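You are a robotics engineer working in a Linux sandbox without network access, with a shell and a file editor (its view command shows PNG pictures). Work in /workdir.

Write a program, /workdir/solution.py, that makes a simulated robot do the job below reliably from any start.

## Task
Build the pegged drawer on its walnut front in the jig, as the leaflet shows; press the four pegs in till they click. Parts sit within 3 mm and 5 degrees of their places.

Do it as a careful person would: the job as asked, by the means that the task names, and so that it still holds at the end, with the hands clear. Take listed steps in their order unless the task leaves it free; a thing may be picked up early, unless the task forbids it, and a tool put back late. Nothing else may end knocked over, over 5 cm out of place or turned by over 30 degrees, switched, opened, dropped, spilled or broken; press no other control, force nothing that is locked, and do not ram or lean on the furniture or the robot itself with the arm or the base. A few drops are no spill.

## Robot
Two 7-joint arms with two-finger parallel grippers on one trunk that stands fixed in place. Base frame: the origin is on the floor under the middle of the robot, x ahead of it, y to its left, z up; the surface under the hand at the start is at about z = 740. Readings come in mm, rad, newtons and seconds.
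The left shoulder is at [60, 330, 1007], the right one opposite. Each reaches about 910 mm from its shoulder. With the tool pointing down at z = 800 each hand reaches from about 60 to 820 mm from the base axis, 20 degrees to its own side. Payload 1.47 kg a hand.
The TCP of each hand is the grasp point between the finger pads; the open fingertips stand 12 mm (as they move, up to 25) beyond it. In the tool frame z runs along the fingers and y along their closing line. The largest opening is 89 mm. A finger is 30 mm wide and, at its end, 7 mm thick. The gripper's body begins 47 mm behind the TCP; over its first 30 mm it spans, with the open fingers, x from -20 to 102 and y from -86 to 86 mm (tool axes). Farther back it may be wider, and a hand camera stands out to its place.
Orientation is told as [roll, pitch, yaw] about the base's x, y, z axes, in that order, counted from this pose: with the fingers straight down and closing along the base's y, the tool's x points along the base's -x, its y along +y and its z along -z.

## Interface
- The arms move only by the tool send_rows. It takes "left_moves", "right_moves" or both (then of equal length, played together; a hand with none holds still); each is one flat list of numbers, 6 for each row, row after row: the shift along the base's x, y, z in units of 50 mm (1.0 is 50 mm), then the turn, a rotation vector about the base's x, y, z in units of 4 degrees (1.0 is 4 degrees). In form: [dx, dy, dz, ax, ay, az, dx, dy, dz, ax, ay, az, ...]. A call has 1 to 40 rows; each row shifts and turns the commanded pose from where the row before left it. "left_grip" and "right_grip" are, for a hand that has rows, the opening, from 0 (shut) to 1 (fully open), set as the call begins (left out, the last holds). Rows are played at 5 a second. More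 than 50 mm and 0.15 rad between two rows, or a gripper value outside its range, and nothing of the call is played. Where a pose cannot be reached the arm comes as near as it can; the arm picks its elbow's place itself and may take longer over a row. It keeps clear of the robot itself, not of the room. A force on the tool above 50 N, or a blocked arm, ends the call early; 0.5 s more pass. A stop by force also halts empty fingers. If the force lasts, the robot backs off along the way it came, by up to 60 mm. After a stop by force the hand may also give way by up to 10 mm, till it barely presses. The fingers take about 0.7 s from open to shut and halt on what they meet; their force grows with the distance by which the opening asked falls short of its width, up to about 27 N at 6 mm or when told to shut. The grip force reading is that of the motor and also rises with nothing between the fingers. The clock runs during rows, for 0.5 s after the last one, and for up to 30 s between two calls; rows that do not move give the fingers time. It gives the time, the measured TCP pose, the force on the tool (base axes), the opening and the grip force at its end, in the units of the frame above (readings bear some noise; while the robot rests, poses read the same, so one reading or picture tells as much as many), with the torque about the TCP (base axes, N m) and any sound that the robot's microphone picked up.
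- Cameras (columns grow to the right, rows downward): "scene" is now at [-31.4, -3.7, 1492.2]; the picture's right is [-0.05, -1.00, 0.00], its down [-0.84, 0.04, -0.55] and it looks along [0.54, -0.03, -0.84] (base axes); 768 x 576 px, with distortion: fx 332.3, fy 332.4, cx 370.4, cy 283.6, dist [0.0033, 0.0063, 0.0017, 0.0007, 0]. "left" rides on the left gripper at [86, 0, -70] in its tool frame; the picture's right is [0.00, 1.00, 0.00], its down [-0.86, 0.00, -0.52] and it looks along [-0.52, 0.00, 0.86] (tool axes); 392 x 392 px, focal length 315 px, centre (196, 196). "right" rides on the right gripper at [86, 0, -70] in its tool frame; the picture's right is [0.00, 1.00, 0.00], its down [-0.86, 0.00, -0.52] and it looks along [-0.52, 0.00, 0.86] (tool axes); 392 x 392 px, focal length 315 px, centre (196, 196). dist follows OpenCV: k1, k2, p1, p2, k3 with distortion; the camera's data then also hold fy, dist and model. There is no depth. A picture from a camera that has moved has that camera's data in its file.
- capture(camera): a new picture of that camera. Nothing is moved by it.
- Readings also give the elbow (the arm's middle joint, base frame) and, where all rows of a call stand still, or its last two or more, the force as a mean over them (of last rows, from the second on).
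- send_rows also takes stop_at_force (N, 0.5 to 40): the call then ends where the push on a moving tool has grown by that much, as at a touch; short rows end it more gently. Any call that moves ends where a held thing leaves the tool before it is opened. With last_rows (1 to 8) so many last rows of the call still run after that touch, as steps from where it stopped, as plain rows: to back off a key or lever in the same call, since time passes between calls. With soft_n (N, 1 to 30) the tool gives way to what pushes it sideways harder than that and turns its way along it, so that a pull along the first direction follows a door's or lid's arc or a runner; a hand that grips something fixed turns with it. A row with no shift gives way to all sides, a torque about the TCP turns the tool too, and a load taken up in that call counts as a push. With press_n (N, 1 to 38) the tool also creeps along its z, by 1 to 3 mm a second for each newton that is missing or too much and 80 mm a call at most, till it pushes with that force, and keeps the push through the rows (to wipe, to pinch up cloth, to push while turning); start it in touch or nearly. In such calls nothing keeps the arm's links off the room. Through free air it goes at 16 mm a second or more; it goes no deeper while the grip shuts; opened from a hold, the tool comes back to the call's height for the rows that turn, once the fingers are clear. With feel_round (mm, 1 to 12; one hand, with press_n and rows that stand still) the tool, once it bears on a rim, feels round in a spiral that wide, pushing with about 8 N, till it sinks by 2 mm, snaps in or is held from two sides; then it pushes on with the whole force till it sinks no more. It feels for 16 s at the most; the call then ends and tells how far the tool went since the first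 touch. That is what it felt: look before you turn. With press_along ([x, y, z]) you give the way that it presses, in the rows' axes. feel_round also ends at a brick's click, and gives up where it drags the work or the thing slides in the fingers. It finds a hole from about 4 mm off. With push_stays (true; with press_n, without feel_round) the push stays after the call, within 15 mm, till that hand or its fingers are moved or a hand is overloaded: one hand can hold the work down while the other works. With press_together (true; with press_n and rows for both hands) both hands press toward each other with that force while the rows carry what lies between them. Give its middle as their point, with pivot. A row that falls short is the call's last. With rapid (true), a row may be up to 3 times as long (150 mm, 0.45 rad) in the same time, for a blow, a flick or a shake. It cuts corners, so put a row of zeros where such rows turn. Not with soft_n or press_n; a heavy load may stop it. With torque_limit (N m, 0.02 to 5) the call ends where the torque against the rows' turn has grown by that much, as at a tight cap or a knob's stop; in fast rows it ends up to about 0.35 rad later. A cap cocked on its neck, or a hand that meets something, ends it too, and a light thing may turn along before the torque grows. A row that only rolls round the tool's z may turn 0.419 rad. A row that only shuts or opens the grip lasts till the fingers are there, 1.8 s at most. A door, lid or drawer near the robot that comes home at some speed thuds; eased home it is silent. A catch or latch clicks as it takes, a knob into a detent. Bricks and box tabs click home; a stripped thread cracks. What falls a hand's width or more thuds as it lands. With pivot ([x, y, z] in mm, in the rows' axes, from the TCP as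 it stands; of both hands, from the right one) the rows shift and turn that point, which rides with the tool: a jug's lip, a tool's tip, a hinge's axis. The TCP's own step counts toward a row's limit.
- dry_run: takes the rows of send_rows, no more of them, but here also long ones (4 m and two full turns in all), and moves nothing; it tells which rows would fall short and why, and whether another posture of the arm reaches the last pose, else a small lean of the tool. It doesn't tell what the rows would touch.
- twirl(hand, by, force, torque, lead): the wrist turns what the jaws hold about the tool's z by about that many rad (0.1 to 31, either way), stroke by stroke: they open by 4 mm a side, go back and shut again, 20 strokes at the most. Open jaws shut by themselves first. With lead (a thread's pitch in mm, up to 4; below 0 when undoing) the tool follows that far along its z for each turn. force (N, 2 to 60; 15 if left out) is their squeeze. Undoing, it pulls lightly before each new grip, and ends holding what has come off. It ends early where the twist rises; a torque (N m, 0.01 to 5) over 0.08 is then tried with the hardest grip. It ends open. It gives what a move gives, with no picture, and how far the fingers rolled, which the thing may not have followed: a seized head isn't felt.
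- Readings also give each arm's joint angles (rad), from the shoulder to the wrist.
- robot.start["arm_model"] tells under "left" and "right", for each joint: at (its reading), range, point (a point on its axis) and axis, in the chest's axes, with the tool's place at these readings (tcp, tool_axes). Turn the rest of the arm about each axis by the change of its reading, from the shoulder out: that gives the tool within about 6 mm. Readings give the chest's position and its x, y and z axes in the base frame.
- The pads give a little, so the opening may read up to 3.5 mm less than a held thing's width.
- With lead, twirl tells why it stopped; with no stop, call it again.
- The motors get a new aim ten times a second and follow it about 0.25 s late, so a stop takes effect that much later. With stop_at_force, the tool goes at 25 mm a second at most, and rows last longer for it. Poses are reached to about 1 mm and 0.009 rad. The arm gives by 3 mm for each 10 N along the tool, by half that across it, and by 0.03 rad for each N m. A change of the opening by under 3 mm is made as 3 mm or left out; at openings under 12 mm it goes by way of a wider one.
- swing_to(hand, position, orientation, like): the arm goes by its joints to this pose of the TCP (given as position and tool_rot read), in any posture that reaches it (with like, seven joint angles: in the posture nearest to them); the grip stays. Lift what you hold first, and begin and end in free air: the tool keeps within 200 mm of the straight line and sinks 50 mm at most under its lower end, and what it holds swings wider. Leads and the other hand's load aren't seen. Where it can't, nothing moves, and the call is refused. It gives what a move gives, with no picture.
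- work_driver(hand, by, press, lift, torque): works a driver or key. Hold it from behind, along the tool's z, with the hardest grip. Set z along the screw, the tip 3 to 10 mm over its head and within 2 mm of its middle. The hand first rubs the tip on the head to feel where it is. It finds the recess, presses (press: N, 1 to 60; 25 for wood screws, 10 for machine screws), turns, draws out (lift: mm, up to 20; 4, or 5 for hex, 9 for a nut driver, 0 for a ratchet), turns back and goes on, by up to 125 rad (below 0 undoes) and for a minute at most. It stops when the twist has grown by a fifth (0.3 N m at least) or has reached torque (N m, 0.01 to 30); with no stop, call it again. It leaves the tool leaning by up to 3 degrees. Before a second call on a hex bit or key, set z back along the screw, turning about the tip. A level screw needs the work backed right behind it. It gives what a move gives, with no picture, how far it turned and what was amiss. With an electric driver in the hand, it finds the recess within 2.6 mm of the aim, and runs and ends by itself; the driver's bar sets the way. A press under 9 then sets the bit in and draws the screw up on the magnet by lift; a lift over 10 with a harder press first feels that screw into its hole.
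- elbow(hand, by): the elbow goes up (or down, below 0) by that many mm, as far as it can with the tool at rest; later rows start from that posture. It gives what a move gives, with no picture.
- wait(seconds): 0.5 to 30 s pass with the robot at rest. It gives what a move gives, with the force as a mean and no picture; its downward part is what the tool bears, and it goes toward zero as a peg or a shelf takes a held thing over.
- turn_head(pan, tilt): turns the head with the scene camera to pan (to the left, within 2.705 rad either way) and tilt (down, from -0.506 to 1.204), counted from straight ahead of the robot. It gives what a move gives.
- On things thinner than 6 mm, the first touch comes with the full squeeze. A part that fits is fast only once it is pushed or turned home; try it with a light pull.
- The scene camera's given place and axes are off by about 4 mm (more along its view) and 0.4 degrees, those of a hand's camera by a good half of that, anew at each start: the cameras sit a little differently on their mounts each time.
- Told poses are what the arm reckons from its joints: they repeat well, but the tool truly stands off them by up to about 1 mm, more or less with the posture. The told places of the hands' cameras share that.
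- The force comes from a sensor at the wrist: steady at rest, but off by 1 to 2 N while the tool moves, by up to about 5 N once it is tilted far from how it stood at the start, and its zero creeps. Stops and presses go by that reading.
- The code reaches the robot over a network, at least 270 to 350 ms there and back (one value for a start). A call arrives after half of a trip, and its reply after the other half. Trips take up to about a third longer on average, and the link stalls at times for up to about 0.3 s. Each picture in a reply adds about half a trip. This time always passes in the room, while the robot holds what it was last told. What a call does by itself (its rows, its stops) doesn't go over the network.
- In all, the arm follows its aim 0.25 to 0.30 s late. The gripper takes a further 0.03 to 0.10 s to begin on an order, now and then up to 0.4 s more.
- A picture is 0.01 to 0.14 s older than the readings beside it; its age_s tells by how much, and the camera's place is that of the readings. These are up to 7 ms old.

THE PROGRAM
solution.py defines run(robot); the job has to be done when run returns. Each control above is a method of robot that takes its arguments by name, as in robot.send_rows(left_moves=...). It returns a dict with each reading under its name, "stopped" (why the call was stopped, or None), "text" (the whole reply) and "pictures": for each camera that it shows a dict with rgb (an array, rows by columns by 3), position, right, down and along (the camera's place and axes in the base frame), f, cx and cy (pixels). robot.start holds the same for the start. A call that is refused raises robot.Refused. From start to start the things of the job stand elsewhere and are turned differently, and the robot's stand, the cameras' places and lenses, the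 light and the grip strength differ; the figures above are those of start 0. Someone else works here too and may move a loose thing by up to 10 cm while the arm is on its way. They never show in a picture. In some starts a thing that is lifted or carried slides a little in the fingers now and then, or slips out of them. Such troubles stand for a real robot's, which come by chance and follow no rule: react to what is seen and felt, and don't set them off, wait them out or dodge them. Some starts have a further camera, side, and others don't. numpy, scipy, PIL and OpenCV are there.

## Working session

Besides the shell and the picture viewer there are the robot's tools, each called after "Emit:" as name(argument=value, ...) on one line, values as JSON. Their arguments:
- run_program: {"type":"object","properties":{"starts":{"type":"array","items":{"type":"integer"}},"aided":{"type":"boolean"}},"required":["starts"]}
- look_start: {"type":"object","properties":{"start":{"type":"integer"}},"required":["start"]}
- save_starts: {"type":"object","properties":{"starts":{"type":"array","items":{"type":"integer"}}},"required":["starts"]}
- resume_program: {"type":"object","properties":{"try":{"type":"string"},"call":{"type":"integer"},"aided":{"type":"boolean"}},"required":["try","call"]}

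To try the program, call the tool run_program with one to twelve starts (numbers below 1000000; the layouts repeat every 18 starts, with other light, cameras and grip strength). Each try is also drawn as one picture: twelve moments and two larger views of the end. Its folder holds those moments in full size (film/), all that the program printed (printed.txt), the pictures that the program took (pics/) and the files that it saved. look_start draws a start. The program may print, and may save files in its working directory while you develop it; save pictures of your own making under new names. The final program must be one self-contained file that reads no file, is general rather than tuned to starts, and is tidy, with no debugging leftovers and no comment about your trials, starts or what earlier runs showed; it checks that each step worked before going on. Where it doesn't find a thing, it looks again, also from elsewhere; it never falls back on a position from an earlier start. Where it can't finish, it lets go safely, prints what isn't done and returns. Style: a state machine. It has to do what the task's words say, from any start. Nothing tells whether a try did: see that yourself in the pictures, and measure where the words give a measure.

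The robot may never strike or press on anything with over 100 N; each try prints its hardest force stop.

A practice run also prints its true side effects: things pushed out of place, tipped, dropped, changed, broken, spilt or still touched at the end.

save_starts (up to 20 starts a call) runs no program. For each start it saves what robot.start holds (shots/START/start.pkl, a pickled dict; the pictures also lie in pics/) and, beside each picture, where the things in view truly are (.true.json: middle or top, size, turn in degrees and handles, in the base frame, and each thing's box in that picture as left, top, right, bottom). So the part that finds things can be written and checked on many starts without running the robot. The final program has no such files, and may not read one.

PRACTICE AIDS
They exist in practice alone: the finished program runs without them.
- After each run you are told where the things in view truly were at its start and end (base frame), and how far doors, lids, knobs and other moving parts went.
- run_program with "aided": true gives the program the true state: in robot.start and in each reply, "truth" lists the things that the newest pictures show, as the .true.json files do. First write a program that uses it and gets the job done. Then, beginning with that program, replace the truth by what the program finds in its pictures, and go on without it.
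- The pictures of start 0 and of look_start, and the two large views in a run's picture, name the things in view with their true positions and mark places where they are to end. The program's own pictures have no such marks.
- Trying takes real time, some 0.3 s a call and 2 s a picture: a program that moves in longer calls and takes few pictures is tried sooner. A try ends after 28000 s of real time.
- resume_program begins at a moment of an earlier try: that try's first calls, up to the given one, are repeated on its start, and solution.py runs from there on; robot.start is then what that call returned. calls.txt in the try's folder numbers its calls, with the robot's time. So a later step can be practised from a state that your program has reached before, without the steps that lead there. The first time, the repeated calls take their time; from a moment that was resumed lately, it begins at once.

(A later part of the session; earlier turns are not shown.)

```bash
cd /workdir && cat src/b_vision.py src/c_finding.py
```

```text
# ---------------------------------------------------------------- pictures

class View:
    """A picture with its camera, which truly stands a small step (slack) off its told pose."""

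    def __init__(self, picture, mount=None, screens=()):
        axes = Rotation.from_matrix(np.array([picture['right'], picture['down'], picture['along']]).T).as_matrix()
        self.place(Pose(picture['position'], axes) @ (mount or Pose()))
        self.focal = np.array([picture['f'], picture.get('fy', picture['f'])])
        self.centre = np.array([picture['cx'], picture['cy']]) - 0.5
        self.screens = list(screens)
        image = np.ascontiguousarray(picture['rgb'])
        if picture.get('dist') is not None:
            lens = np.array([[self.focal[0], 0, self.centre[0]], [0, self.focal[1], self.centre[1]], [0, 0, 1]])
            image = cv2.undistort(image, lens, np.array(picture['dist'], float))
        self.image = image.astype(np.float32)
        self.size = np.array(image.shape[1::-1])
        self.slopes, self.colours = {}, None

    def place(self, told, slack=np.zeros(6)):
        self.told, self.slack, self.pose = told, np.array(slack), told.stepped(slack, told)

    def project(self, points):
        local = self.pose.local(points)
        return self.centre + self.focal * local[..., :2] / np.maximum(local[..., 2:], 1)

    def ray(self, pixels):
        flat = (np.asarray(pixels, float) - self.centre) / self.focal
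        return unit(np.concatenate([flat, np.ones_like(flat[..., :1])], -1)) @ self.pose.R.T

    def land(self, pixels, height):
        """Where the pixels' rays meet that height."""
        rays = self.ray(pixels)
        return self.pose.p + rays * (height - self.pose.p[2]) / rays[..., 2:]

    def frames(self, points, margin=3):
        pixels = self.project(points)
        return ((pixels > margin) & (pixels < self.size - 1 - margin)).all(-1) & (self.pose.local(points)[..., 2] > 20)

    def shows(self, points, bodies):
        """Which points lie in the picture with none of the bodies or grippers before them."""
        shown = self.frames(points)
        shown[shown] = in_sight(points[shown], self.pose.p, [*bodies, *self.screens])
        return shown

    def contrast(self, pixels, normals, blur):
        """How sharply the colour changes at the pixels along the normals."""
        if blur not in self.slopes:
            smooth = cv2.GaussianBlur(self.image, (0, 0), blur)
            self.slopes[blur] = [cv2.Scharr(smooth, -1, *way, scale=np.hypot(blur, 0.7) / 32) for way in ((1, 0), (0, 1))]
        across, down = (sample(slope, pixels, cv2.INTER_CUBIC) for slope in self.slopes[blur])
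        return norm(across * normals[..., :1] + down * normals[..., 1:])

    def grain(self, pixels):
        """The least contrast that counts as an edge at these pixels."""
        return 0.2 * np.sqrt(sample(self.image, pixels).mean(-1) + 10)


def in_sight(points, eye, bodies):
    """Which points have none of the bodies between them and the eye."""
    free = np.ones(len(points), bool)
    if len(points):
        centre = points.mean(0)
        line, spread = np.linspace(centre, eye, 12), norm(points - centre).max() + norm(eye - centre) / 22
        for body in bodies:
            if body.distance(line).min() < spread:
                free[free] = body.shape.passage(body.pose.local(points[free]), body.pose.local(eye)) < 0.6
    return free


def sample(image, pixels, method=cv2.INTER_LINEAR, outside=0.0):
    flat = np.asarray(pixels, np.float32).reshape(-1, 2)
    padded = np.resize(flat, (len(flat) // 1024 + 1, 1024, 2))
    values = cv2.remap(image, padded, None, method, borderValue=outside)
    return values.reshape(-1, *image.shape[2:])[:len(flat)].reshape(*pixels.shape[:-1], *image.shape[2:])


def picture_normals(view, points, tangents):
    along = view.project(points + 0.5 * tangents) - view.project(points - 0.5 * tangents)
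    return unit(along)[..., ::-1] * (-1, 1), norm(along)


def outline(view, body, others=(), spacing=2.5):
    """Points and tangents of the body's edges that the view shows, clear of one another."""
    points, tangents = body.shape.edges(body.pose.local(view.pose.p))
    points, tangents = body.pose(points), tangents @ body.pose.R.T
    shown = view.shows(points, [body] + [other for other in others if other is not body])
    points, tangents = points[shown], tangents[shown]
    if len(points) < 2:
        return points, tangents
    pixels = view.project(points)
    normals, _ = picture_normals(view, points, tangents)
    keep = np.ones(len(points), bool)
    i, j = cKDTree(pixels).query_pairs(2.2, output_type='ndarray').T
    crowded = abs(((pixels[i] - pixels[j]) * normals[i]).sum(1)) > 0.7
    keep[i[crowded]] = keep[j[crowded]] = False
    _, first = np.unique(np.floor(pixels[keep] / spacing), axis=0, return_index=True)
    return points[keep][first], tangents[keep][first]


def edge_offsets(view, points, tangents, reach):
    """For each point, the normal in the picture and how far along it the best edge lies (nan: none)."""
    normals, _ = picture_normals(view, points, tangents)
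    steps = span(reach + 0.5, 0.5)
    trail = view.project(points)[:, None] + steps[:, None] * normals[:, None]
    sideways = normals[:, None, ::-1] * (1, -1)
    profile = sum(view.contrast(trail + k * sideways, normals[:, None], 0.7) for k in (-1, 0, 1)) / 3
    profile /= view.grain(trail).mean(1, keepdims=True)
    before, here, after = profile[:, :-2], profile[:, 1:-1], profile[:, 2:]
    merit = np.sqrt(here) * np.exp(-(steps[1:-1] / reach) ** 2) * ((here >= before) & (here > after) & (here > 1))
    best = np.arange(len(points)), merit.argmax(1)
    bend = np.minimum(before[best] - 2 * here[best] + after[best], -1e-9)
    offsets = steps[1:-1][best[1]] + 0.25 * (before[best] - after[best]) / bend
    return normals, np.where(merit[best] > 0, offsets, np.nan), here[best]


def agreement(views, body, others=()):
    """The share of the body's visible edges that the pictures confirm, and the number of points tried."""
    offsets = np.concatenate([edge_offsets(view, *outline(view, body, others), 1.5)[1] for view in views])
    return (np.mean(abs(offsets) < 0.8) if len(offsets) else 0.0), len(offsets)


def support(views, body, others=()):
    """Evidence for the body's pose: sharp edges where they should be count for it, and missing ones against it."""
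    total = 0.0
    for view in views:
        _, offsets, contrast = edge_offsets(view, *outline(view, body, others), 1.5)
        total += np.sum((abs(offsets) < 0.8) * contrast / (contrast + 4) - 0.3)
    return total


def search(views, bodies, others, frame, ranges):
    """Move the bodies together to the best of a grid of poses; ranges gives (half width, step) for axes 0..5 of frame."""
    steps = np.zeros((1, 6))
    for axis, (half, step) in ranges.items():
        steps = (steps[:, None] + span(half, step)[:, None] * np.eye(6)[axis]).reshape(-1, 6)
    turns = turn(steps[:, 3:] @ frame.R.T)
    score = np.zeros(len(steps))
    for view, body in itertools.product(views, bodies):
        points, tangents = outline(view, body, [*bodies, *(other for other in others if other not in bodies)])
        if not len(points):
            continue
        thinned = slice(None, None, len(points) // 250 + 1)
        points, tangents = points[thinned], tangents[thinned]
        normals, _ = picture_normals(view, points, tangents)
        for chunk in np.array_split(np.arange(len(steps)), len(steps) // 1000 + 1):
            moved = (points - frame.p) @ turns[chunk].transpose(0, 2, 1) + frame(steps[chunk, :3])[:, None]
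            pixels = view.project(moved)
            contrast = view.contrast(pixels, normals, 1.2) / view.grain(pixels)
            score[chunk] += thinned.step * (contrast / (contrast + 4)).sum(1)
    for body in bodies:
        body.pose = body.pose.stepped(steps[score.argmax()], frame)


EDGE_WEIGHT = 0.6
POSTURE_PLAY = np.array([0.7, 0.7, 0.7, 0.12, 0.12, 0.12])
MOUNT_PLAY = np.array([3, 3, 3, 0.4, 0.4, 0.4])


def adjust(views, freedom, others=(), reaches=(4, 3, 2, 1.5, 1.5), mount_play=MOUNT_PLAY * 1e-3, focus=None):
    """Fit bodies and cameras to the edges in the pictures; returns the shift common to the cameras.

    freedom maps each body to a frame and to how far it may be off along and about that frame's axes.
    Edges near the point focus count most.
    """
    bodies = list(freedom)
    scenery = bodies + [other for other in others if other not in freedom]
    play = np.concatenate([freedom[body][1] for body in bodies] + [POSTURE_PLAY] * len(views) + [mount_play])
    state = np.zeros(len(play))
    parts = state.reshape(-1, 6)
    parts[len(bodies):-1] = [view.slack for view in views]
    starts = [body.pose for body in bodies] + [view.told for view in views]

    def leverage(pull, points, frame):
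        return np.hstack([pull @ frame.R, np.radians(np.cross(points - frame.p, pull)) @ frame.R])

    for reach in reaches:
        rows, offsets, weights = [np.zeros((0, len(play)))], [[]], [[]]
        for (v, view), (b, body) in itertools.product(enumerate(views, len(bodies)), enumerate(bodies)):
            points, tangents = outline(view, body, scenery)
            normals, offset, contrast = edge_offsets(view, points, tangents, reach)
            found = ~np.isnan(offset)
            points, normals = points[found], normals[found]
            pull = np.stack([((view.project(points + 0.5 * axis) - view.project(points - 0.5 * axis)) * normals).sum(1)
                             for axis in (X, Y, Z)], 1)
            row = np.zeros((len(points), len(parts), 6))
            frame = freedom[body][0]
            row[:, b] = leverage(pull, points, frame + frame.R @ parts[b, :3])
            row[:, v] = row[:, -1] = -leverage(pull, points, view.pose)
            rows.append(row.reshape(len(points), len(play)))
            offsets.append(offset[found])
            nearness = 1.0 if focus is None else 0.25 + 3 / (1 + (norm(points - focus) / 40) ** 2)
            weights.append(nearness * contrast[found] / (contrast[found] + 3))
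        rows, offsets, weights = np.vstack(rows), np.concatenate(offsets), np.concatenate(weights)
        change = np.zeros(len(play))
        for tolerance in reach * np.array([0.6, 0.4, 0.3, 0.25]):
            weighted = rows.T * (EDGE_WEIGHT * weights / (1 + ((offsets - rows @ change) / tolerance) ** 2))
            change = np.linalg.solve(weighted @ rows + np.diag(play ** -2), weighted @ offsets - state / play ** 2)
        state += change
        for k, body in enumerate(bodies):
            body.pose = starts[k].stepped(parts[k], freedom[body][0])
        for k, view in enumerate(views, len(bodies)):
            view.place(starts[k].stepped(parts[-1], starts[k]), parts[k])
    return Pose(parts[-1, :3], turn(parts[-1, 3:]))


def calibrate(views, front, others=()):
    """Fit the front, and how the camera sits on its mount, to views of the front from several sides."""
    corners = front.corners()
    marks, frame = front.pose.local(corners), front.pose
    told, seen = [view.told for view in views], []
    for view in views:
        front.pose = frame
        search([view], [front], others, frame, {0: (25, 1.5), 1: (25, 1.5), 5: (3, 1.5)})
        search([view], [front], others, front.pose, {0: (4, 0.8), 1: (4, 0.8), 2: (6, 1.5), 5: (1.5, 0.5)})
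        adjust([view], {front: (front.pose, np.array([3, 3, 3, 0.3, 0.3, 1]))}, others, (3, 2, 1.5))
        seen.append(view.project(front.pose(marks)))
    play = np.concatenate([(20, 20, 1, 0.05, 0.05, 3), MOUNT_PLAY])

    def misses(state):
        front.pose = frame.stepped(state[:6], frame)
        for view, pose in zip(views, told):
            view.place(pose.stepped(state[6:], pose))
        return np.concatenate([state / play] + [(view.project(front.pose(marks)) - pixels).ravel()
                                                for view, pixels in zip(views, seen)])

    state = least_squares(misses, np.zeros(12), loss='soft_l1').x
    misses(state)
    rest = adjust(views, {front: (front.pose, play[:6])}, others, (3, 2, 1.5, 1.5), MOUNT_PLAY)
    return Pose(state[6:9], turn(state[9:])) @ rest


# ---------------------------------------------------------------- the gripper's outline

def fingertip(width):
    """How far the fingertips stand beyond the TCP at that opening."""
    return np.interp(width, (0, 27, 45, 58, 71, 80, 89), (25, 24.3, 22.8, 21, 18, 15.3, 12))


def gripper_boxes(width):
    """Boxes in the tool frame that cover the gripper, the camera's housing last."""
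    tip, half = fingertip(width), width / 2
    finger = [(4, 7, tip - 5, tip), (10, 7, tip - 10, tip - 5), (15, 8, tip - 18, tip - 10), (15, 13, tip - 38, tip - 18)]
    boxes = [(-x, x, *sorted((way * half, way * (half + y))), z0, z1) for x, y, z0, z1 in finger for way in (-1, 1)]
    for way in (-1, 1):
        boxes.append((-20, 20, *sorted((way * (half + 2), way * (half + 26))), tip - 62, tip - 38))
        boxes.append((-20, 20, *sorted((way * 15, way * max(half + 42, 62))), -85, tip - 62))
    return boxes + [(-40, 40, -60, 60, -160, -75), (40, 103, -24, 24, -110, -47)]


# ---------------------------------------------------------------- finding things by colour

# log(red / green) and log(blue / green), each less that of the table's green mat
COLOURS = {'mat': (0, 0), 'grey': (0.2, 0.13), 'maple': (0.32, -0.11), 'walnut': (0.52, -0.05), 'red': (1.2, 0)}
UNSEEN = 0.5


def colour_maps(view):
    """For each colour, how well each pixel matches it, from 0 to 1."""
    if view.colours is None:
        red, green, blue = np.log(cv2.GaussianBlur(view.image, (0, 0), 0.7) + 4).transpose(2, 0, 1)
        tones = np.stack([red - green, blue - green, green], -1)
        lit = tones[(green > 3.9) & (green < 5.4)]
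        greenness = -np.maximum(lit[:, 0], lit[:, 1]) - lit[:, :2].mean(1)
        mat = np.median(lit[greenness > 0.75 * np.percentile(greenness, 96)], axis=0)
        tones -= mat
        misses = {name: norm(tones[..., :2] - colour) for name, colour in COLOURS.items()}
        darkness = np.clip(-tones[..., 2] / 0.6, 0, 1) * (tones[..., 1] > -0.1)
        misses['maple'] += 0.12 * darkness
        weights = {name: np.exp(-miss / 0.03) for name, miss in misses.items()}
        weights['walnut'] *= cv2.dilate(np.uint8(misses['red'] < 0.45), np.ones((9, 9))) == 0
        total = sum(weights.values()) + np.exp(-0.25 / 0.03)
        bright = np.clip((tones[..., 2] + 2.0) / 0.5, 0, 1)
        weights['peg'] = weights['walnut'] + 0.8 * weights['maple'] + 0.6 * weights['grey']     # a peg's colour blurs with the mat's
        view.colours = {name: np.float32(bright * weight / total) for name, weight in weights.items()}
    return view.colours


def covered(view, bodies, grow=1):
    """The pixels that the bodies and the grippers take up."""
    mask = np.zeros(view.image.shape[:2], np.uint8)
    for body in [*bodies, *view.screens]:
        points = body.pose(lattice(body.shape.low, body.shape.high, 40))
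        points = points[view.pose.local(points)[:, 2] > 15]
        if len(points) > 2:
            cv2.fillConvexPoly(mask, cv2.convexHull(np.int32(view.project(points).round())), 1)
    return cv2.dilate(mask, np.ones((2 * grow + 1,) * 2, np.uint8)) > 0


def table_extent(view):
    """The least and the greatest x and y of the mat."""
    mat = cv2.morphologyEx(np.uint8(colour_maps(view)['mat'] > 0.9), cv2.MORPH_OPEN, np.ones((5, 5)))
    _, labels, stats, _ = cv2.connectedComponentsWithStats(mat)
    rows, columns = np.nonzero(labels == 1 + stats[1:, cv2.CC_STAT_AREA].argmax())
    return np.percentile(view.land(np.stack([columns, rows], 1), TABLE)[:, :2], (0.05, 99.95), axis=0)


def grid(low, high, step):
    """Places on the table between two corners."""
    return np.stack(np.meshgrid(*(np.arange(a, b, step) for a, b in zip(low[:2], high[:2])), TABLE), -1).reshape(-1, 3)


def spot(view, pieces, yaws, spots, known=(), rim=9.0):
    """The best pose on the table for a thing made of (shape, pose, colour) pieces, and its score from 0 to 1.

    The score tells how well the pieces have their colours, and the table round the first piece has the mat's.
    """
    hidden = covered(view, known)
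    maps = {name: np.where(hidden, np.float32(UNSEEN), image) for name, image in colour_maps(view).items()}
    samples = []
    for shape, pose, colour in pieces:
        points, middle = shape.skin(norm(shape.high - shape.low) / 14), (shape.low + shape.high) / 2
        samples.append((pose(points), pose(middle + (points - middle) * (1 - 3 / (shape.high - shape.low))), colour))
    surface, core, colour = samples[0]
    low, high = surface.min(0), surface.max(0)
    ring = lattice(low - rim, high + rim, norm(high - low) / 14)
    ring = ring[(ring[:, 2] == low[2] - rim) & ((ring[:, :2] <= low[:2] - rim) | (ring[:, :2] >= high[:2] + rim)).any(1)]
    samples.append((ring * (1, 1, 0), ring * (1, 1, 0), 'mat'))
    probes = [(0, 0, high[2])] + [0.35 * (high - low)[:2].max() * level(way) + high[2] * Z for way in range(0, 360, 15)]
    spots = spots[view.frames(spots, -60)]
    spots = spots[sample(maps[colour] * ~hidden, view.project(spots[:, None] + probes)).max(1, initial=0) > 0.5]
    best = None, 0.0
    tiles = np.round(spots[:, :2] / 150)
    for tile, yaw in itertools.product(np.unique(tiles, axis=0), yaws):
        here = spots[(tiles == tile).all(1)]
        frame = placed(here.mean(0), yaw)
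        eye = frame.local(view.pose.p)
        shares = {}
        for surface, inner, colour in samples:
            seen = np.all([shape.passage(pose.local(surface), pose.local(eye)) < 1 for shape, pose, _ in pieces], axis=0)
            if seen.any():
                points = here[:, None] + inner[seen][::seen.sum() // 60 + 1] @ frame.R.T
                shares.setdefault(colour, []).append(sample(maps[colour], view.project(points), outside=UNSEEN).mean(1))
        scores = np.prod([np.mean(share, axis=0) for share in shares.values()], axis=0) ** (1 / len(shares))
        here, scores = here[scores > max(best[1], 0.4)], scores[scores > max(best[1], 0.4)]
        for body in known if len(here) else ():
            scores *= body.distance(here[:, None] + core @ frame.R.T).min(1) > -6
        if scores.max(initial=0) > best[1]:
            best = placed(here[scores.argmax()], yaw), scores.max()
    return best


SIDE_SLOTS = {way: Pose((0, 35 * way, 6)) for way in (1, -1)}
RACK_SLOTS = [Pose((0, y, 4)) for y in RACK_HOLES]
BOTTOM_SLOT = Pose((0, 0, 95))
LEAFLET_LEAN = Pose(R=turn(30 * Y))
LOOKS = {
    'jig': [(JIG, Pose(), 'maple'), (FRONT, Pose(30 * Z), 'walnut')] + [(bar, Pose(), 'grey') for bar in JIG_BARS],
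    'bottom stand': [(BOTTOM_STAND, Pose(), 'grey'), (BOTTOM, BOTTOM_SLOT, 'maple')],
    'side stand': [(SIDE_STAND, Pose(), 'grey')] + [(SIDES[way], slot, 'maple') for way, slot in SIDE_SLOTS.items()],
    'leaflet': [(LEAFLET, LEAFLET_LEAN, 'grey')],
    'rack': [(RACK, Pose(), 'grey')] + [(PEG, slot, 'peg') for slot in RACK_SLOTS],
}


def resting(shape, *turns):
    """The poses of a shape that lies on a plane after each of the turns, and after another half turn about z."""
    poses = []
    for vector, yaw in itertools.product(turns, (0, 180)):
        R = turn(yaw * Z) @ turn(vector)
        corners = Body('', shape, Pose(R=R)).corners()
        poses.append(Pose(-np.append(corners.mean(0)[:2], corners[:, 2].min()), R))
    return poses


def resting_like(part):
    """The part's pose relative to the table under its middle."""
    return part.pose - np.append(part.middle()[:2], part.corners()[:, 2].min() + (0.7 if part.shape is PEG else 0))


LIES = {BACK: resting(BACK, 0 * X, 180 * X), BOTTOM: resting(BOTTOM, 90 * Y),
        PEG: [placed(0 * Z, yaw) @ Pose((-19, 0, 3.8), turn(84 * Y)) for yaw in (0, 180)],
        **{shape: resting(shape, 90 * X, -90 * X) for shape in SIDES.values()}}
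```

```bash
cd /workdir && cat src/d_arm.py
```

```text
# ---------------------------------------------------------------- the arms

DOWN = np.diag([-1.0, 1.0, -1.0])
OPEN = 89.0
BEND, SIDEWAYS_GIVE = 0.18, 0.6     # about how far the fingertips go sideways for each newton along and across the tool


class Dropped(Trouble):
    """The held part has left the fingers."""


def tool_at(point, yaw, tilt=(0, 0, 0)):
    """The tool pointing down with that yaw, then tilted by a rotation vector."""
    return Pose(point, turn(tilt) @ turn(yaw * Z) @ DOWN)


def tilt_and_yaw(pose):
    tilt = turn_between(-Z, pose.R[:, 2])
    return tilt, heading(turn(-tilt) @ -pose.R[:, 0])


def eased(length):
    """Shares of a move that starts and ends gently, with no step longer than 1 / length."""
    count = int(np.ceil(max(1.0, 1.57 * length if length > 1 else 1.0)))
    return (1 - np.cos(np.pi * np.arange(1, count + 1) / count)) / 2


@functools.lru_cache
def gripper_points(width):
    """Points on the gripper's surface in the tool frame, closest together on the fingers."""
    boxes = np.reshape(gripper_boxes(width), (-1, 3, 2))
    return np.vstack([lattice(*box.T, 8 if box[2, 0] > -30 else 20) for box in boxes])


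def clearance(points, bodies, radius=0.0):
    """The least distance from the points, or from balls about them, to the bodies."""
    return min((body.distance(points) - radius).min() for body in bodies)


class Chain:
    """The kinematics of an arm."""

    def __init__(self, model, chest):
        self.rest = np.array(model['at'])
        self.limits = np.array(model['range'])
        self.points = chest(model['point'])
        self.axes = unit(np.array(model['axis']) @ chest.R.T)
        self.tool = chest @ Pose(model['tcp'], Rotation.from_matrix(np.array(model['tool_axes']).T).as_matrix())
        self.shoulder = self.points[0]
        self.length = norm(self.points[3] - self.shoulder) + norm(self.points[5] - self.points[3])

    def forward(self, joints):
        """The tool's pose and the joints' points and axes."""
        turns = Rotation.from_rotvec(self.axes * (joints - self.rest)[:, None]).as_matrix()
        R, p = np.eye(3), np.zeros(3)
        points, axes = np.empty((7, 3)), np.empty((7, 3))
        for i in range(7):
            points[i], axes[i] = R @ self.points[i] + p, R @ self.axes[i]
            R = R @ turns[i]
            p = points[i] - R @ self.points[i]
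        return Pose(p, R) @ self.tool, points, axes

    def spare(self, goal):
        """Roughly how much farther the arm could stretch at this pose."""
        along = goal.R[:, 2]
        way = goal.p - 247 * along - self.shoulder
        return self.length - np.hypot(way @ along, norm(np.cross(way, along)) - 76)

    def solve(self, goal, joints=None):
        """Joint angles for the pose, near the given ones or else with the elbow up; None if out of reach."""
        if self.spare(goal) < 8:
            return None
        fresh = joints is None
        if fresh:
            azimuth = np.radians(heading(goal.p - 247 * goal.R[:, 2] - self.shoulder))
            joints = np.array([azimuth * self.axes[0, 2], 0, 0, 1.5, 0, 1.4, 0])
            here = self.forward(joints)[0]
            joints[6] = np.radians(wrap(tilt_and_yaw(goal)[1] - tilt_and_yaw(here)[1])) * self.axes[6] @ -self.tool.R[:, 2]
        ease = np.array([1, 1, 0.15, 1, 1, 1, 1])
        for _ in range(25):
            pose, points, axes = self.forward(joints)
            shift, rotation = pose.way_to(goal)
            miss = np.concatenate([shift, 200 * np.radians(rotation)])
            if norm(miss) < 1:
                break
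            slope = np.vstack([np.cross(axes, pose.p - points).T, 200 * axes.T])
            change = ease * (slope.T @ np.linalg.solve(slope * ease @ slope.T + 100 * np.eye(6), miss))
            joints = joints + change / max(1, abs(change).max() / 0.5)
        else:
            return None
        if fresh:
            joints[6] = np.radians(wrap(np.degrees(joints[6])))
        within = (joints > self.limits[:, 0] + 0.08) & (joints < self.limits[:, 1] - 0.08)
        return joints if within.all() and joints[5] > 0.15 else None

    def strain(self, pose):
        """A cost for a pose that bends the arm to near its limits."""
        joints = self.solve(pose)
        if joints is None:
            return np.inf
        return 25 / self.spare(pose) + 3 * (abs(joints) - (9, 9, 0.5, 2.5, 1.2, 2.4, 2.5)).clip(0).sum() + 3 * max(0, 0.5 - joints[5])

    def links(self, joints):
        """The centres and radii of balls that cover the arm from the elbow to the gripper."""
        pose, points, _ = self.forward(joints)
        centres = np.vstack([np.linspace(points[3], points[5], 8), pose(np.outer((-180, -225, -270), Z))])
        return centres, np.array([60] * 8 + [48] * 3)


class Arm:
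    """One arm with its gripper, its camera and the part that it holds."""

    def __init__(self, cell, name):
        self.cell, self.name = cell, name
        start = cell.reading
        self.chain = Chain(start['arm_model'][name], Pose(start['chest position'], np.array(start['chest axes']).T))
        self.way = 1 if name == 'left' else -1
        self.home = tool_at(self.chain.shoulder + (90, 380 * self.way, 100), -100 * self.way)
        self.aim = self.pose()
        self.mount = Pose()
        self.view = View(start['pictures'][name])
        self.camera = self.aim.inverse() @ self.view.pose
        self.load = self.grasp = self.load_width = None
        self.yielding = False

    def read(self, key):
        return self.cell.reading[f'{self.name}_{key}']

    def pose(self):
        return Pose(self.read('position'), Rotation.from_euler('xyz', self.read('tool_rot')).as_matrix() @ DOWN)

    def joints(self):
        return np.array(self.read('joint angles'))

    def other(self):
        return self.cell.arms[self.cell.arms[0] is self]

    def hull(self, pose=None, width=None):
        """The gripper as bodies, the camera's housing last."""
        pose = pose or self.pose()
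        return [Body(self.name, Block(box), pose) for box in gripper_boxes(self.read('width') if width is None else width)]

    def bodies(self, pose=None, width=None):
        """The gripper and the arm as bodies, as they stand or as they would stand at a pose."""
        joints = self.joints() if pose is None else self.chain.solve(pose)
        centres, radii = self.chain.links(joints)
        upper = np.linspace(self.chain.shoulder, centres[0], 5)
        balls = zip([*centres, *upper], [*radii, *[75] * 5])
        return self.hull(pose, width) + [Body(self.name, Block(np.tile((-0.85 * r, 0.85 * r), 3)), Pose(c)) for c, r in balls]

    def obstacles(self):
        """All that this arm must not touch: the things on the table and the other arm."""
        return [body for body in self.cell.bodies() if body is not self.load] + self.other().bodies()

    def room(self, pose, width, obstacles, joints=None):
        """The clearance of the gripper and arm at a pose; negative if it is out of reach."""
        joints = self.chain.solve(pose, joints)
        if joints is None:
            return -100.0
        centres, radii = self.chain.links(joints)
        return min(clearance(pose(gripper_points(width)), obstacles), clearance(centres, obstacles, radii) + 10)

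    def rows(self, poses):
        """The rows that lead along the poses, rounded as the robot rounds them, and the pose at their end."""
        aim, rows = self.aim, []
        for pose in poses:
            shift, rotation = aim.way_to(pose)
            shift, rotation = np.round(shift, 1), np.degrees(np.round(np.radians(rotation), 3))
            rows += [float(value) for value in (*shift / 50, *rotation / 4)]
            aim = aim.turned(rotation) + shift
        return {f'{self.name}_moves': rows}, aim

    def send(self, poses, width=None, **options):
        """Play the poses as rows; tells whether the call was stopped."""
        if width is not None:
            options[f'{self.name}_grip'] = float(np.clip(width / OPEN, 0, 1))
        for first in range(0, len(poses), 40):
            rows, end = self.rows(poses[first:first + 40])
            self.cell.reading = self.cell.robot.send_rows(**rows, **options)
            stopped = self.cell.reading['stopped']
            self.aim = self.pose() if stopped else end
            if stopped:
                break
        note('send', self, stopped)
        if self.load is not None:
            self.load.pose = self.pose() @ self.grasp
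            if self.read('width') < self.load_width - 2.5 or 'left the tool' in (stopped or ''):
                part, self.load = self.load, None
                raise Dropped(f'the {part.name} slipped out of the fingers')
        return bool(stopped)

    def carrying(self, pose):
        """The tool pose that gives the load this pose."""
        return pose @ self.grasp.inverse()

    def open(self, width):
        self.load = None
        self.send([self.aim] * 2, width)

    def shut(self):
        """Shut the fingers and tell the opening at which they halt."""
        self.send([self.aim] * 3, 0)
        self.load_width = self.read('width')
        return self.load_width

    def hold(self, part):
        self.load, self.grasp = part, self.pose().inverse() @ part.pose

    def straight(self, goal, step):
        shift, rotation = self.aim.way_to(goal)
        return [self.aim.blend(goal, share) for share in eased(max(norm(shift) / step, norm(rotation) / min(step / 2, 7)))]

    def arrive(self, goal):
        """Check that the tool has come to the goal, and make up for a small miss."""
        if not self.pose().near(goal, 2, 0.8):
            self.aim = self.pose()
            if not self.aim.near(goal, 15, 6) or self.send(self.straight(goal, 5)) or not self.pose().near(goal, 3, 1.5):
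                self.aim = self.pose()
                raise Trouble(f'the {self.name} hand did not reach its place')

    def line(self, goal, step=15, width=None):
        """Go straight to the goal through free air."""
        if self.send(self.straight(goal, step), width):
            raise Trouble(f'the {self.name} hand was stopped on its way')
        self.arrive(goal)

    def settle(self, goal):
        """Come down onto a near goal in free air. The arm ignores tiny steps, so the last ones are large."""
        self.send(self.straight(goal + 5 * Z, 5) + [goal + 5 * Z, goal + 2.5 * Z, goal])
        self.aim = self.aim.blend(self.pose(), 0.35)

    def steps(self, goal, step=2.5):
        """Poses at even steps to the goal."""
        shift, rotation = self.aim.way_to(goal)
        count = max(1, int(max(norm(shift) / step, norm(rotation))))
        return [self.aim.blend(goal, (k + 1) / count) for k in range(count)]

    def feel(self, goal, force, step=2.5):
        """Go straight to the goal at a crawl; tells whether something was touched on the way."""
        return self.send(self.steps(goal, step), stop_at_force=force)

    def feel_round(self, radius, force):
        """Press down and feel in a spiral for a hole."""
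        self.send([self.aim] * 2, press_n=force, press_along=[0, 0, -1], feel_round=radius)
        note('felt', self.cell.reading['stopped'])
        self.aim = self.pose()

    def tip(self):
        return self.pose()(fingertip(self.read('width')) * Z)

    def press(self, forces, floor):
        """Press down with each force in turn, till a snap is heard or the fingertips are below floor; tells if it snapped.

        The arm bends outward under the load. Each stage steers against that, so as not to drag the work along.
        """
        start, unloaded = self.tip(), np.array(self.read('wrist_force'))
        guess = BEND * level(heading(start - self.chain.shoulder))
        bend, steered = guess, np.zeros(3)

        def stage(force):
            nonlocal bend, steered
            self.send([self.aim + share * (-bend * force - steered) for share in (0.3, 0.6, 0.85, 1, 1)],
                      press_n=float(force), press_along=[0, 0, -1])
            steered, load = -bend * force, self.read('wrist_force') - unloaded
            drift = (self.tip() - start - steered - SIDEWAYS_GIVE * load) * (1, 1, 0)
            bend = (drift * load[2] + guess * 25) / (load[2] ** 2 + 25)
            note('press', force, self.tip() - start, load, bend, self.tip()[2] - floor, self.cell.reading.get('heard'))
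            return self.cell.reading.get('heard') is not None

        for force in forces:
            snapped = stage(force)
            if snapped or self.tip()[2] < floor:
                break
        for force in np.arange(force - 8, 2, -8):
            stage(force)
        stage(2)
        return snapped

    def leg(self, a, b, winding, curved, step):
        """Poses from a to b; winding adds whole turns of yaw, and a curved leg goes round the shoulder."""
        (tilt_a, yaw_a), (tilt_b, yaw_b) = tilt_and_yaw(a), tilt_and_yaw(b)
        yaw = wrap(yaw_b - yaw_a) + 360 * winding
        out_a, out_b = a.p - self.chain.shoulder, b.p - self.chain.shoulder
        swing = wrap(heading(out_b) - heading(out_a)) if curved else 0.0
        out_b = turn(-swing * Z) @ out_b
        length = norm(out_b - out_a) + np.radians(abs(swing)) * max(norm(out_a), norm(out_b))
        return [tool_at(self.chain.shoulder + turn(share * swing * Z) @ (out_a + share * (out_b - out_a)),
                        yaw_a + share * yaw, tilt_a + share * (tilt_b - tilt_a))
                for share in eased(max(length / step, (abs(yaw) + norm(tilt_b - tilt_a)) / 8))]

    def raised(self, pose, height):
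        """The pose lifted to that height and drawn toward the shoulder as far as the reach demands."""
        pose = pose + max(0.0, height - pose.p[2]) * Z
        for _ in range(30):
            if self.chain.spare(pose) < 15:
                pose = pose - 10 * level(heading(pose.p - self.chain.shoulder))
        return pose

    def clear(self, postures, poses, surface, margins):
        """Whether the links keep clear of the bodies in margins, and the tool's surface points by each body's margin."""
        centres, radii = (np.concatenate(part) for part in zip(*map(self.chain.links, postures)))
        trail = np.array([pose(surface) for pose in poses])
        trail = np.concatenate([trail, (trail[1:] + trail[:-1]) / 2])
        middles, size = trail.mean(1), norm(surface - surface.mean(0)).max()
        return clearance(centres, margins, radii) > 0 and all(
            body.distance(trail[body.distance(middles) < size + margin]).min(initial=np.inf) >= margin
            for body, margin in margins.items())

    def passable(self, poses, surface, margins):
        """Whether the arm can follow the poses and touches nothing on the way."""
        postures = [self.joints()]
        for pose in poses:
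            postures.append(self.chain.solve(pose, postures[-1]))
            if postures[-1] is None or abs(postures[-1] - postures[-2]).max() > 0.6:
                return False
        return self.clear(postures, poses, surface, margins)

    def surface(self, width=None):
        """Points on the gripper and on what it holds, in the tool frame."""
        points = gripper_points(self.read('width') if width is None else width)
        if self.load is None:
            return points
        return np.vstack([points, self.grasp(self.load.shape.skin(12))])

    def detours(self, start, goal):
        """Lists of poses to pass between start and goal: none, then over the top, then at random."""
        top = max(start.p[2], goal.p[2])
        yield []
        for height in [top, top + 40] + [height for height in (980, 1040, 1100, 1170) if height > top + 60]:
            yield [self.raised(start, height), self.raised(goal, height)]
        chance = np.random.default_rng(0)
        for _ in range(60):
            via = start.blend(goal, chance.random()).turned(chance.normal(0, (12, 12, 40))) + chance.normal((0, 0, 60), 70)
            first, last = (chance.choice([pose @ Pose(-reach * Z), pose + reach * Z])
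                           for pose, reach in zip((start, goal), chance.uniform(0, 120, 2)))
            yield [first, self.raised(via, TABLE + 100), last]

    def routes(self, start, goal, surface):
        """Paths from start to goal that keep clear of everything, the simplest first."""
        margins = {body: min(10.0, clearance(start(surface), [body]) - 1.5, max(clearance(goal(surface), [body]) - 1.5, -3))
                   for body in self.obstacles()}
        if any(body.name == self.other().name and clearance(goal(surface), [body]) < 10 for body in margins):
            return
        step = 40 if self.load is None else 22
        for vias in self.detours(start, goal):
            marks = [start, *vias, goal]
            for curved, winding in itertools.product((False, True), (0, 1, -1)) if len(vias) < 3 else [(False, 0)]:
                main = len(vias) // 2
                poses = [pose for k, (a, b) in enumerate(zip(marks, marks[1:])) if k == main or not a.near(b, 0.1, 0.1)
                         for pose in self.leg(a, b, winding * (k == main), curved and k == main, step)]
                if self.passable([start] + poses, surface, margins):
                    yield poses

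    def glide(self, goal, width=None):
        """Go to the goal by rows, along a clear path that the robot confirms to be in reach."""
        if not self.pose().near(self.aim, 2, 0.8):
            self.aim = self.pose()
        for poses in itertools.islice(self.routes(self.aim, goal, self.surface(width)), 4):
            rows, _ = self.rows(poses[::-(len(poses) // 40 + 1)][::-1])
            if 'fall short' not in self.cell.robot.dry_run(**rows)['text']:
                if self.send(poses, width):
                    raise Trouble(f'the {self.name} hand was stopped on its way')
                return self.arrive(goal)
            note('dry run refused', self.name)
        if self.other().make_way():
            return self.glide(goal, width)
        note('stuck', self, goal)
        raise Trouble(f'the {self.name} hand has no clear way')

    def aloft(self, pose, joints):
        """A pose above the given one from which the arm can swing over everything on the table, and its posture."""
        tilt, yaw = tilt_and_yaw(pose)
        for twist in (0, 25, -25, 50, -50, 80, -80):
            above = self.raised(tool_at(pose.p, yaw + twist, tilt * min(1, 30 / max(norm(tilt), 1))), 1070)
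            posture = self.chain.solve(above, joints)
            if posture is not None and abs(posture[6]) < 2.75:
                return above, posture
        return pose, joints

    def swing(self, goal, joints):
        """Go by the joints to a pose and posture, if the way is clear; tells whether it was."""
        postures = np.linspace(self.joints(), joints, 30)
        if not self.clear(postures, [self.chain.forward(q)[0] for q in postures], self.surface(), dict.fromkeys(self.obstacles(), 15)):
            return False
        try:
            self.cell.reading = self.cell.robot.swing_to(
                hand=self.name, position=goal.p.tolist(), like=joints.tolist(),
                orientation=Rotation.from_matrix(goal.R @ DOWN).as_euler('xyz').tolist())
        except self.cell.robot.Refused:
            return False
        self.aim = self.pose()
        note('swing', self, self.cell.reading['stopped'])
        return True

    def travel(self, goal, width=None):
        """Go to the goal by a clear way. Rows let the elbow wander, so an empty hand swings over long distances."""
        joints = self.chain.solve(goal)
        if joints is None:
            raise Trouble(f'the place is out of the {self.name} hand\'s reach')
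        if self.load is None and (abs(joints - self.joints()) > (0.45, 9, 0.45, 9, 1.2, 9, 2.2)).any():
            if self.pose().p[2] < 1060:
                self.glide(self.aloft(self.pose(), self.joints())[0])
            if not self.swing(*self.aloft(goal, joints)) and self.other().make_way():
                self.swing(*self.aloft(goal, joints))
        if width is not None or not self.pose().near(goal, 2, 1):
            self.glide(goal, width)

    def park(self):
        self.yielding = True
        try:
            self.travel(self.home)
        finally:
            self.yielding = False

    def make_way(self):
        """Park an idle hand for the sake of the other one; tells whether it moved."""
        if self.load or self.yielding or self.pose().near(self.home, 5, 5):
            return False
        note('makes way', self.name)
        self.park()
        return True

    def sight(self, pose, marks, screens):
        """The share of the marks that the camera sees from a tool pose, with the fingers open."""
        camera = pose @ self.camera
        local = camera.local(marks)
        framed = abs(local[:, :2]).max(1) < 0.56 * local[:, 2]
        return np.sum(in_sight(marks[framed], camera.p, screens + self.hull(pose, OPEN)[:-2])) / len(marks)

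    def viewpoint(self, target, distance, cost, avoid=(), marks=None):
        """The tool pose of least cost(pose, direction to the camera) from which the camera sees the marks about a target.

        It keeps clear of the bodies in avoid too.
        """
        obstacles = self.obstacles() + list(avoid)
        marks = np.array([target] if marks is None else marks)
        screens = [body for body in obstacles if body.distance(target) > -1 and body.name != 'path']
        tilts = [np.zeros(3)] + [size * level(way) for size in (15, 30, 45, 60) for way in range(0, 360, 30)]
        options = []
        for tilt, yaw, farther in itertools.product(tilts, range(0, 360, 20), (1, 1.2, 1.5)):
            pose = tool_at((0, 0, 0), yaw, tilt)
            pose = pose + (target - (pose @ self.camera)(np.array((0, -0.1, 1)) * distance * farther))
            if self.chain.spare(pose) > 12:
                options.append((cost(pose, unit(pose(self.camera.p) - target)) + norm(tilt) / 45 + 4 * (farther - 1), pose))
        best, least = None, np.inf
        for price, pose in sorted(options, key=lambda option: option[0])[:800]:
            if price < least:
                price += self.chain.strain(pose)
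            if price < least:
                share = self.sight(pose, marks, screens)
                price += 4 * (1 - share)
                if share >= 0.4 and price < least and self.room(pose, OPEN, obstacles) > 20:
                    best, least = pose, price
        if best is None:
            raise Trouble(f'the {self.name} hand cannot get a view')
        return best

    def look(self):
        picture = self.cell.robot.capture(camera=self.name)['pictures'][self.name]
        note('picture', self.name, picture, self.cell)
        last, self.view = self.view, View(picture, self.mount, self.hull()[:-1] + self.other().bodies())
        if last and last.told.near(self.view.told, 70, 8):
            self.view.place(self.view.told, last.slack)
        return self.view
```

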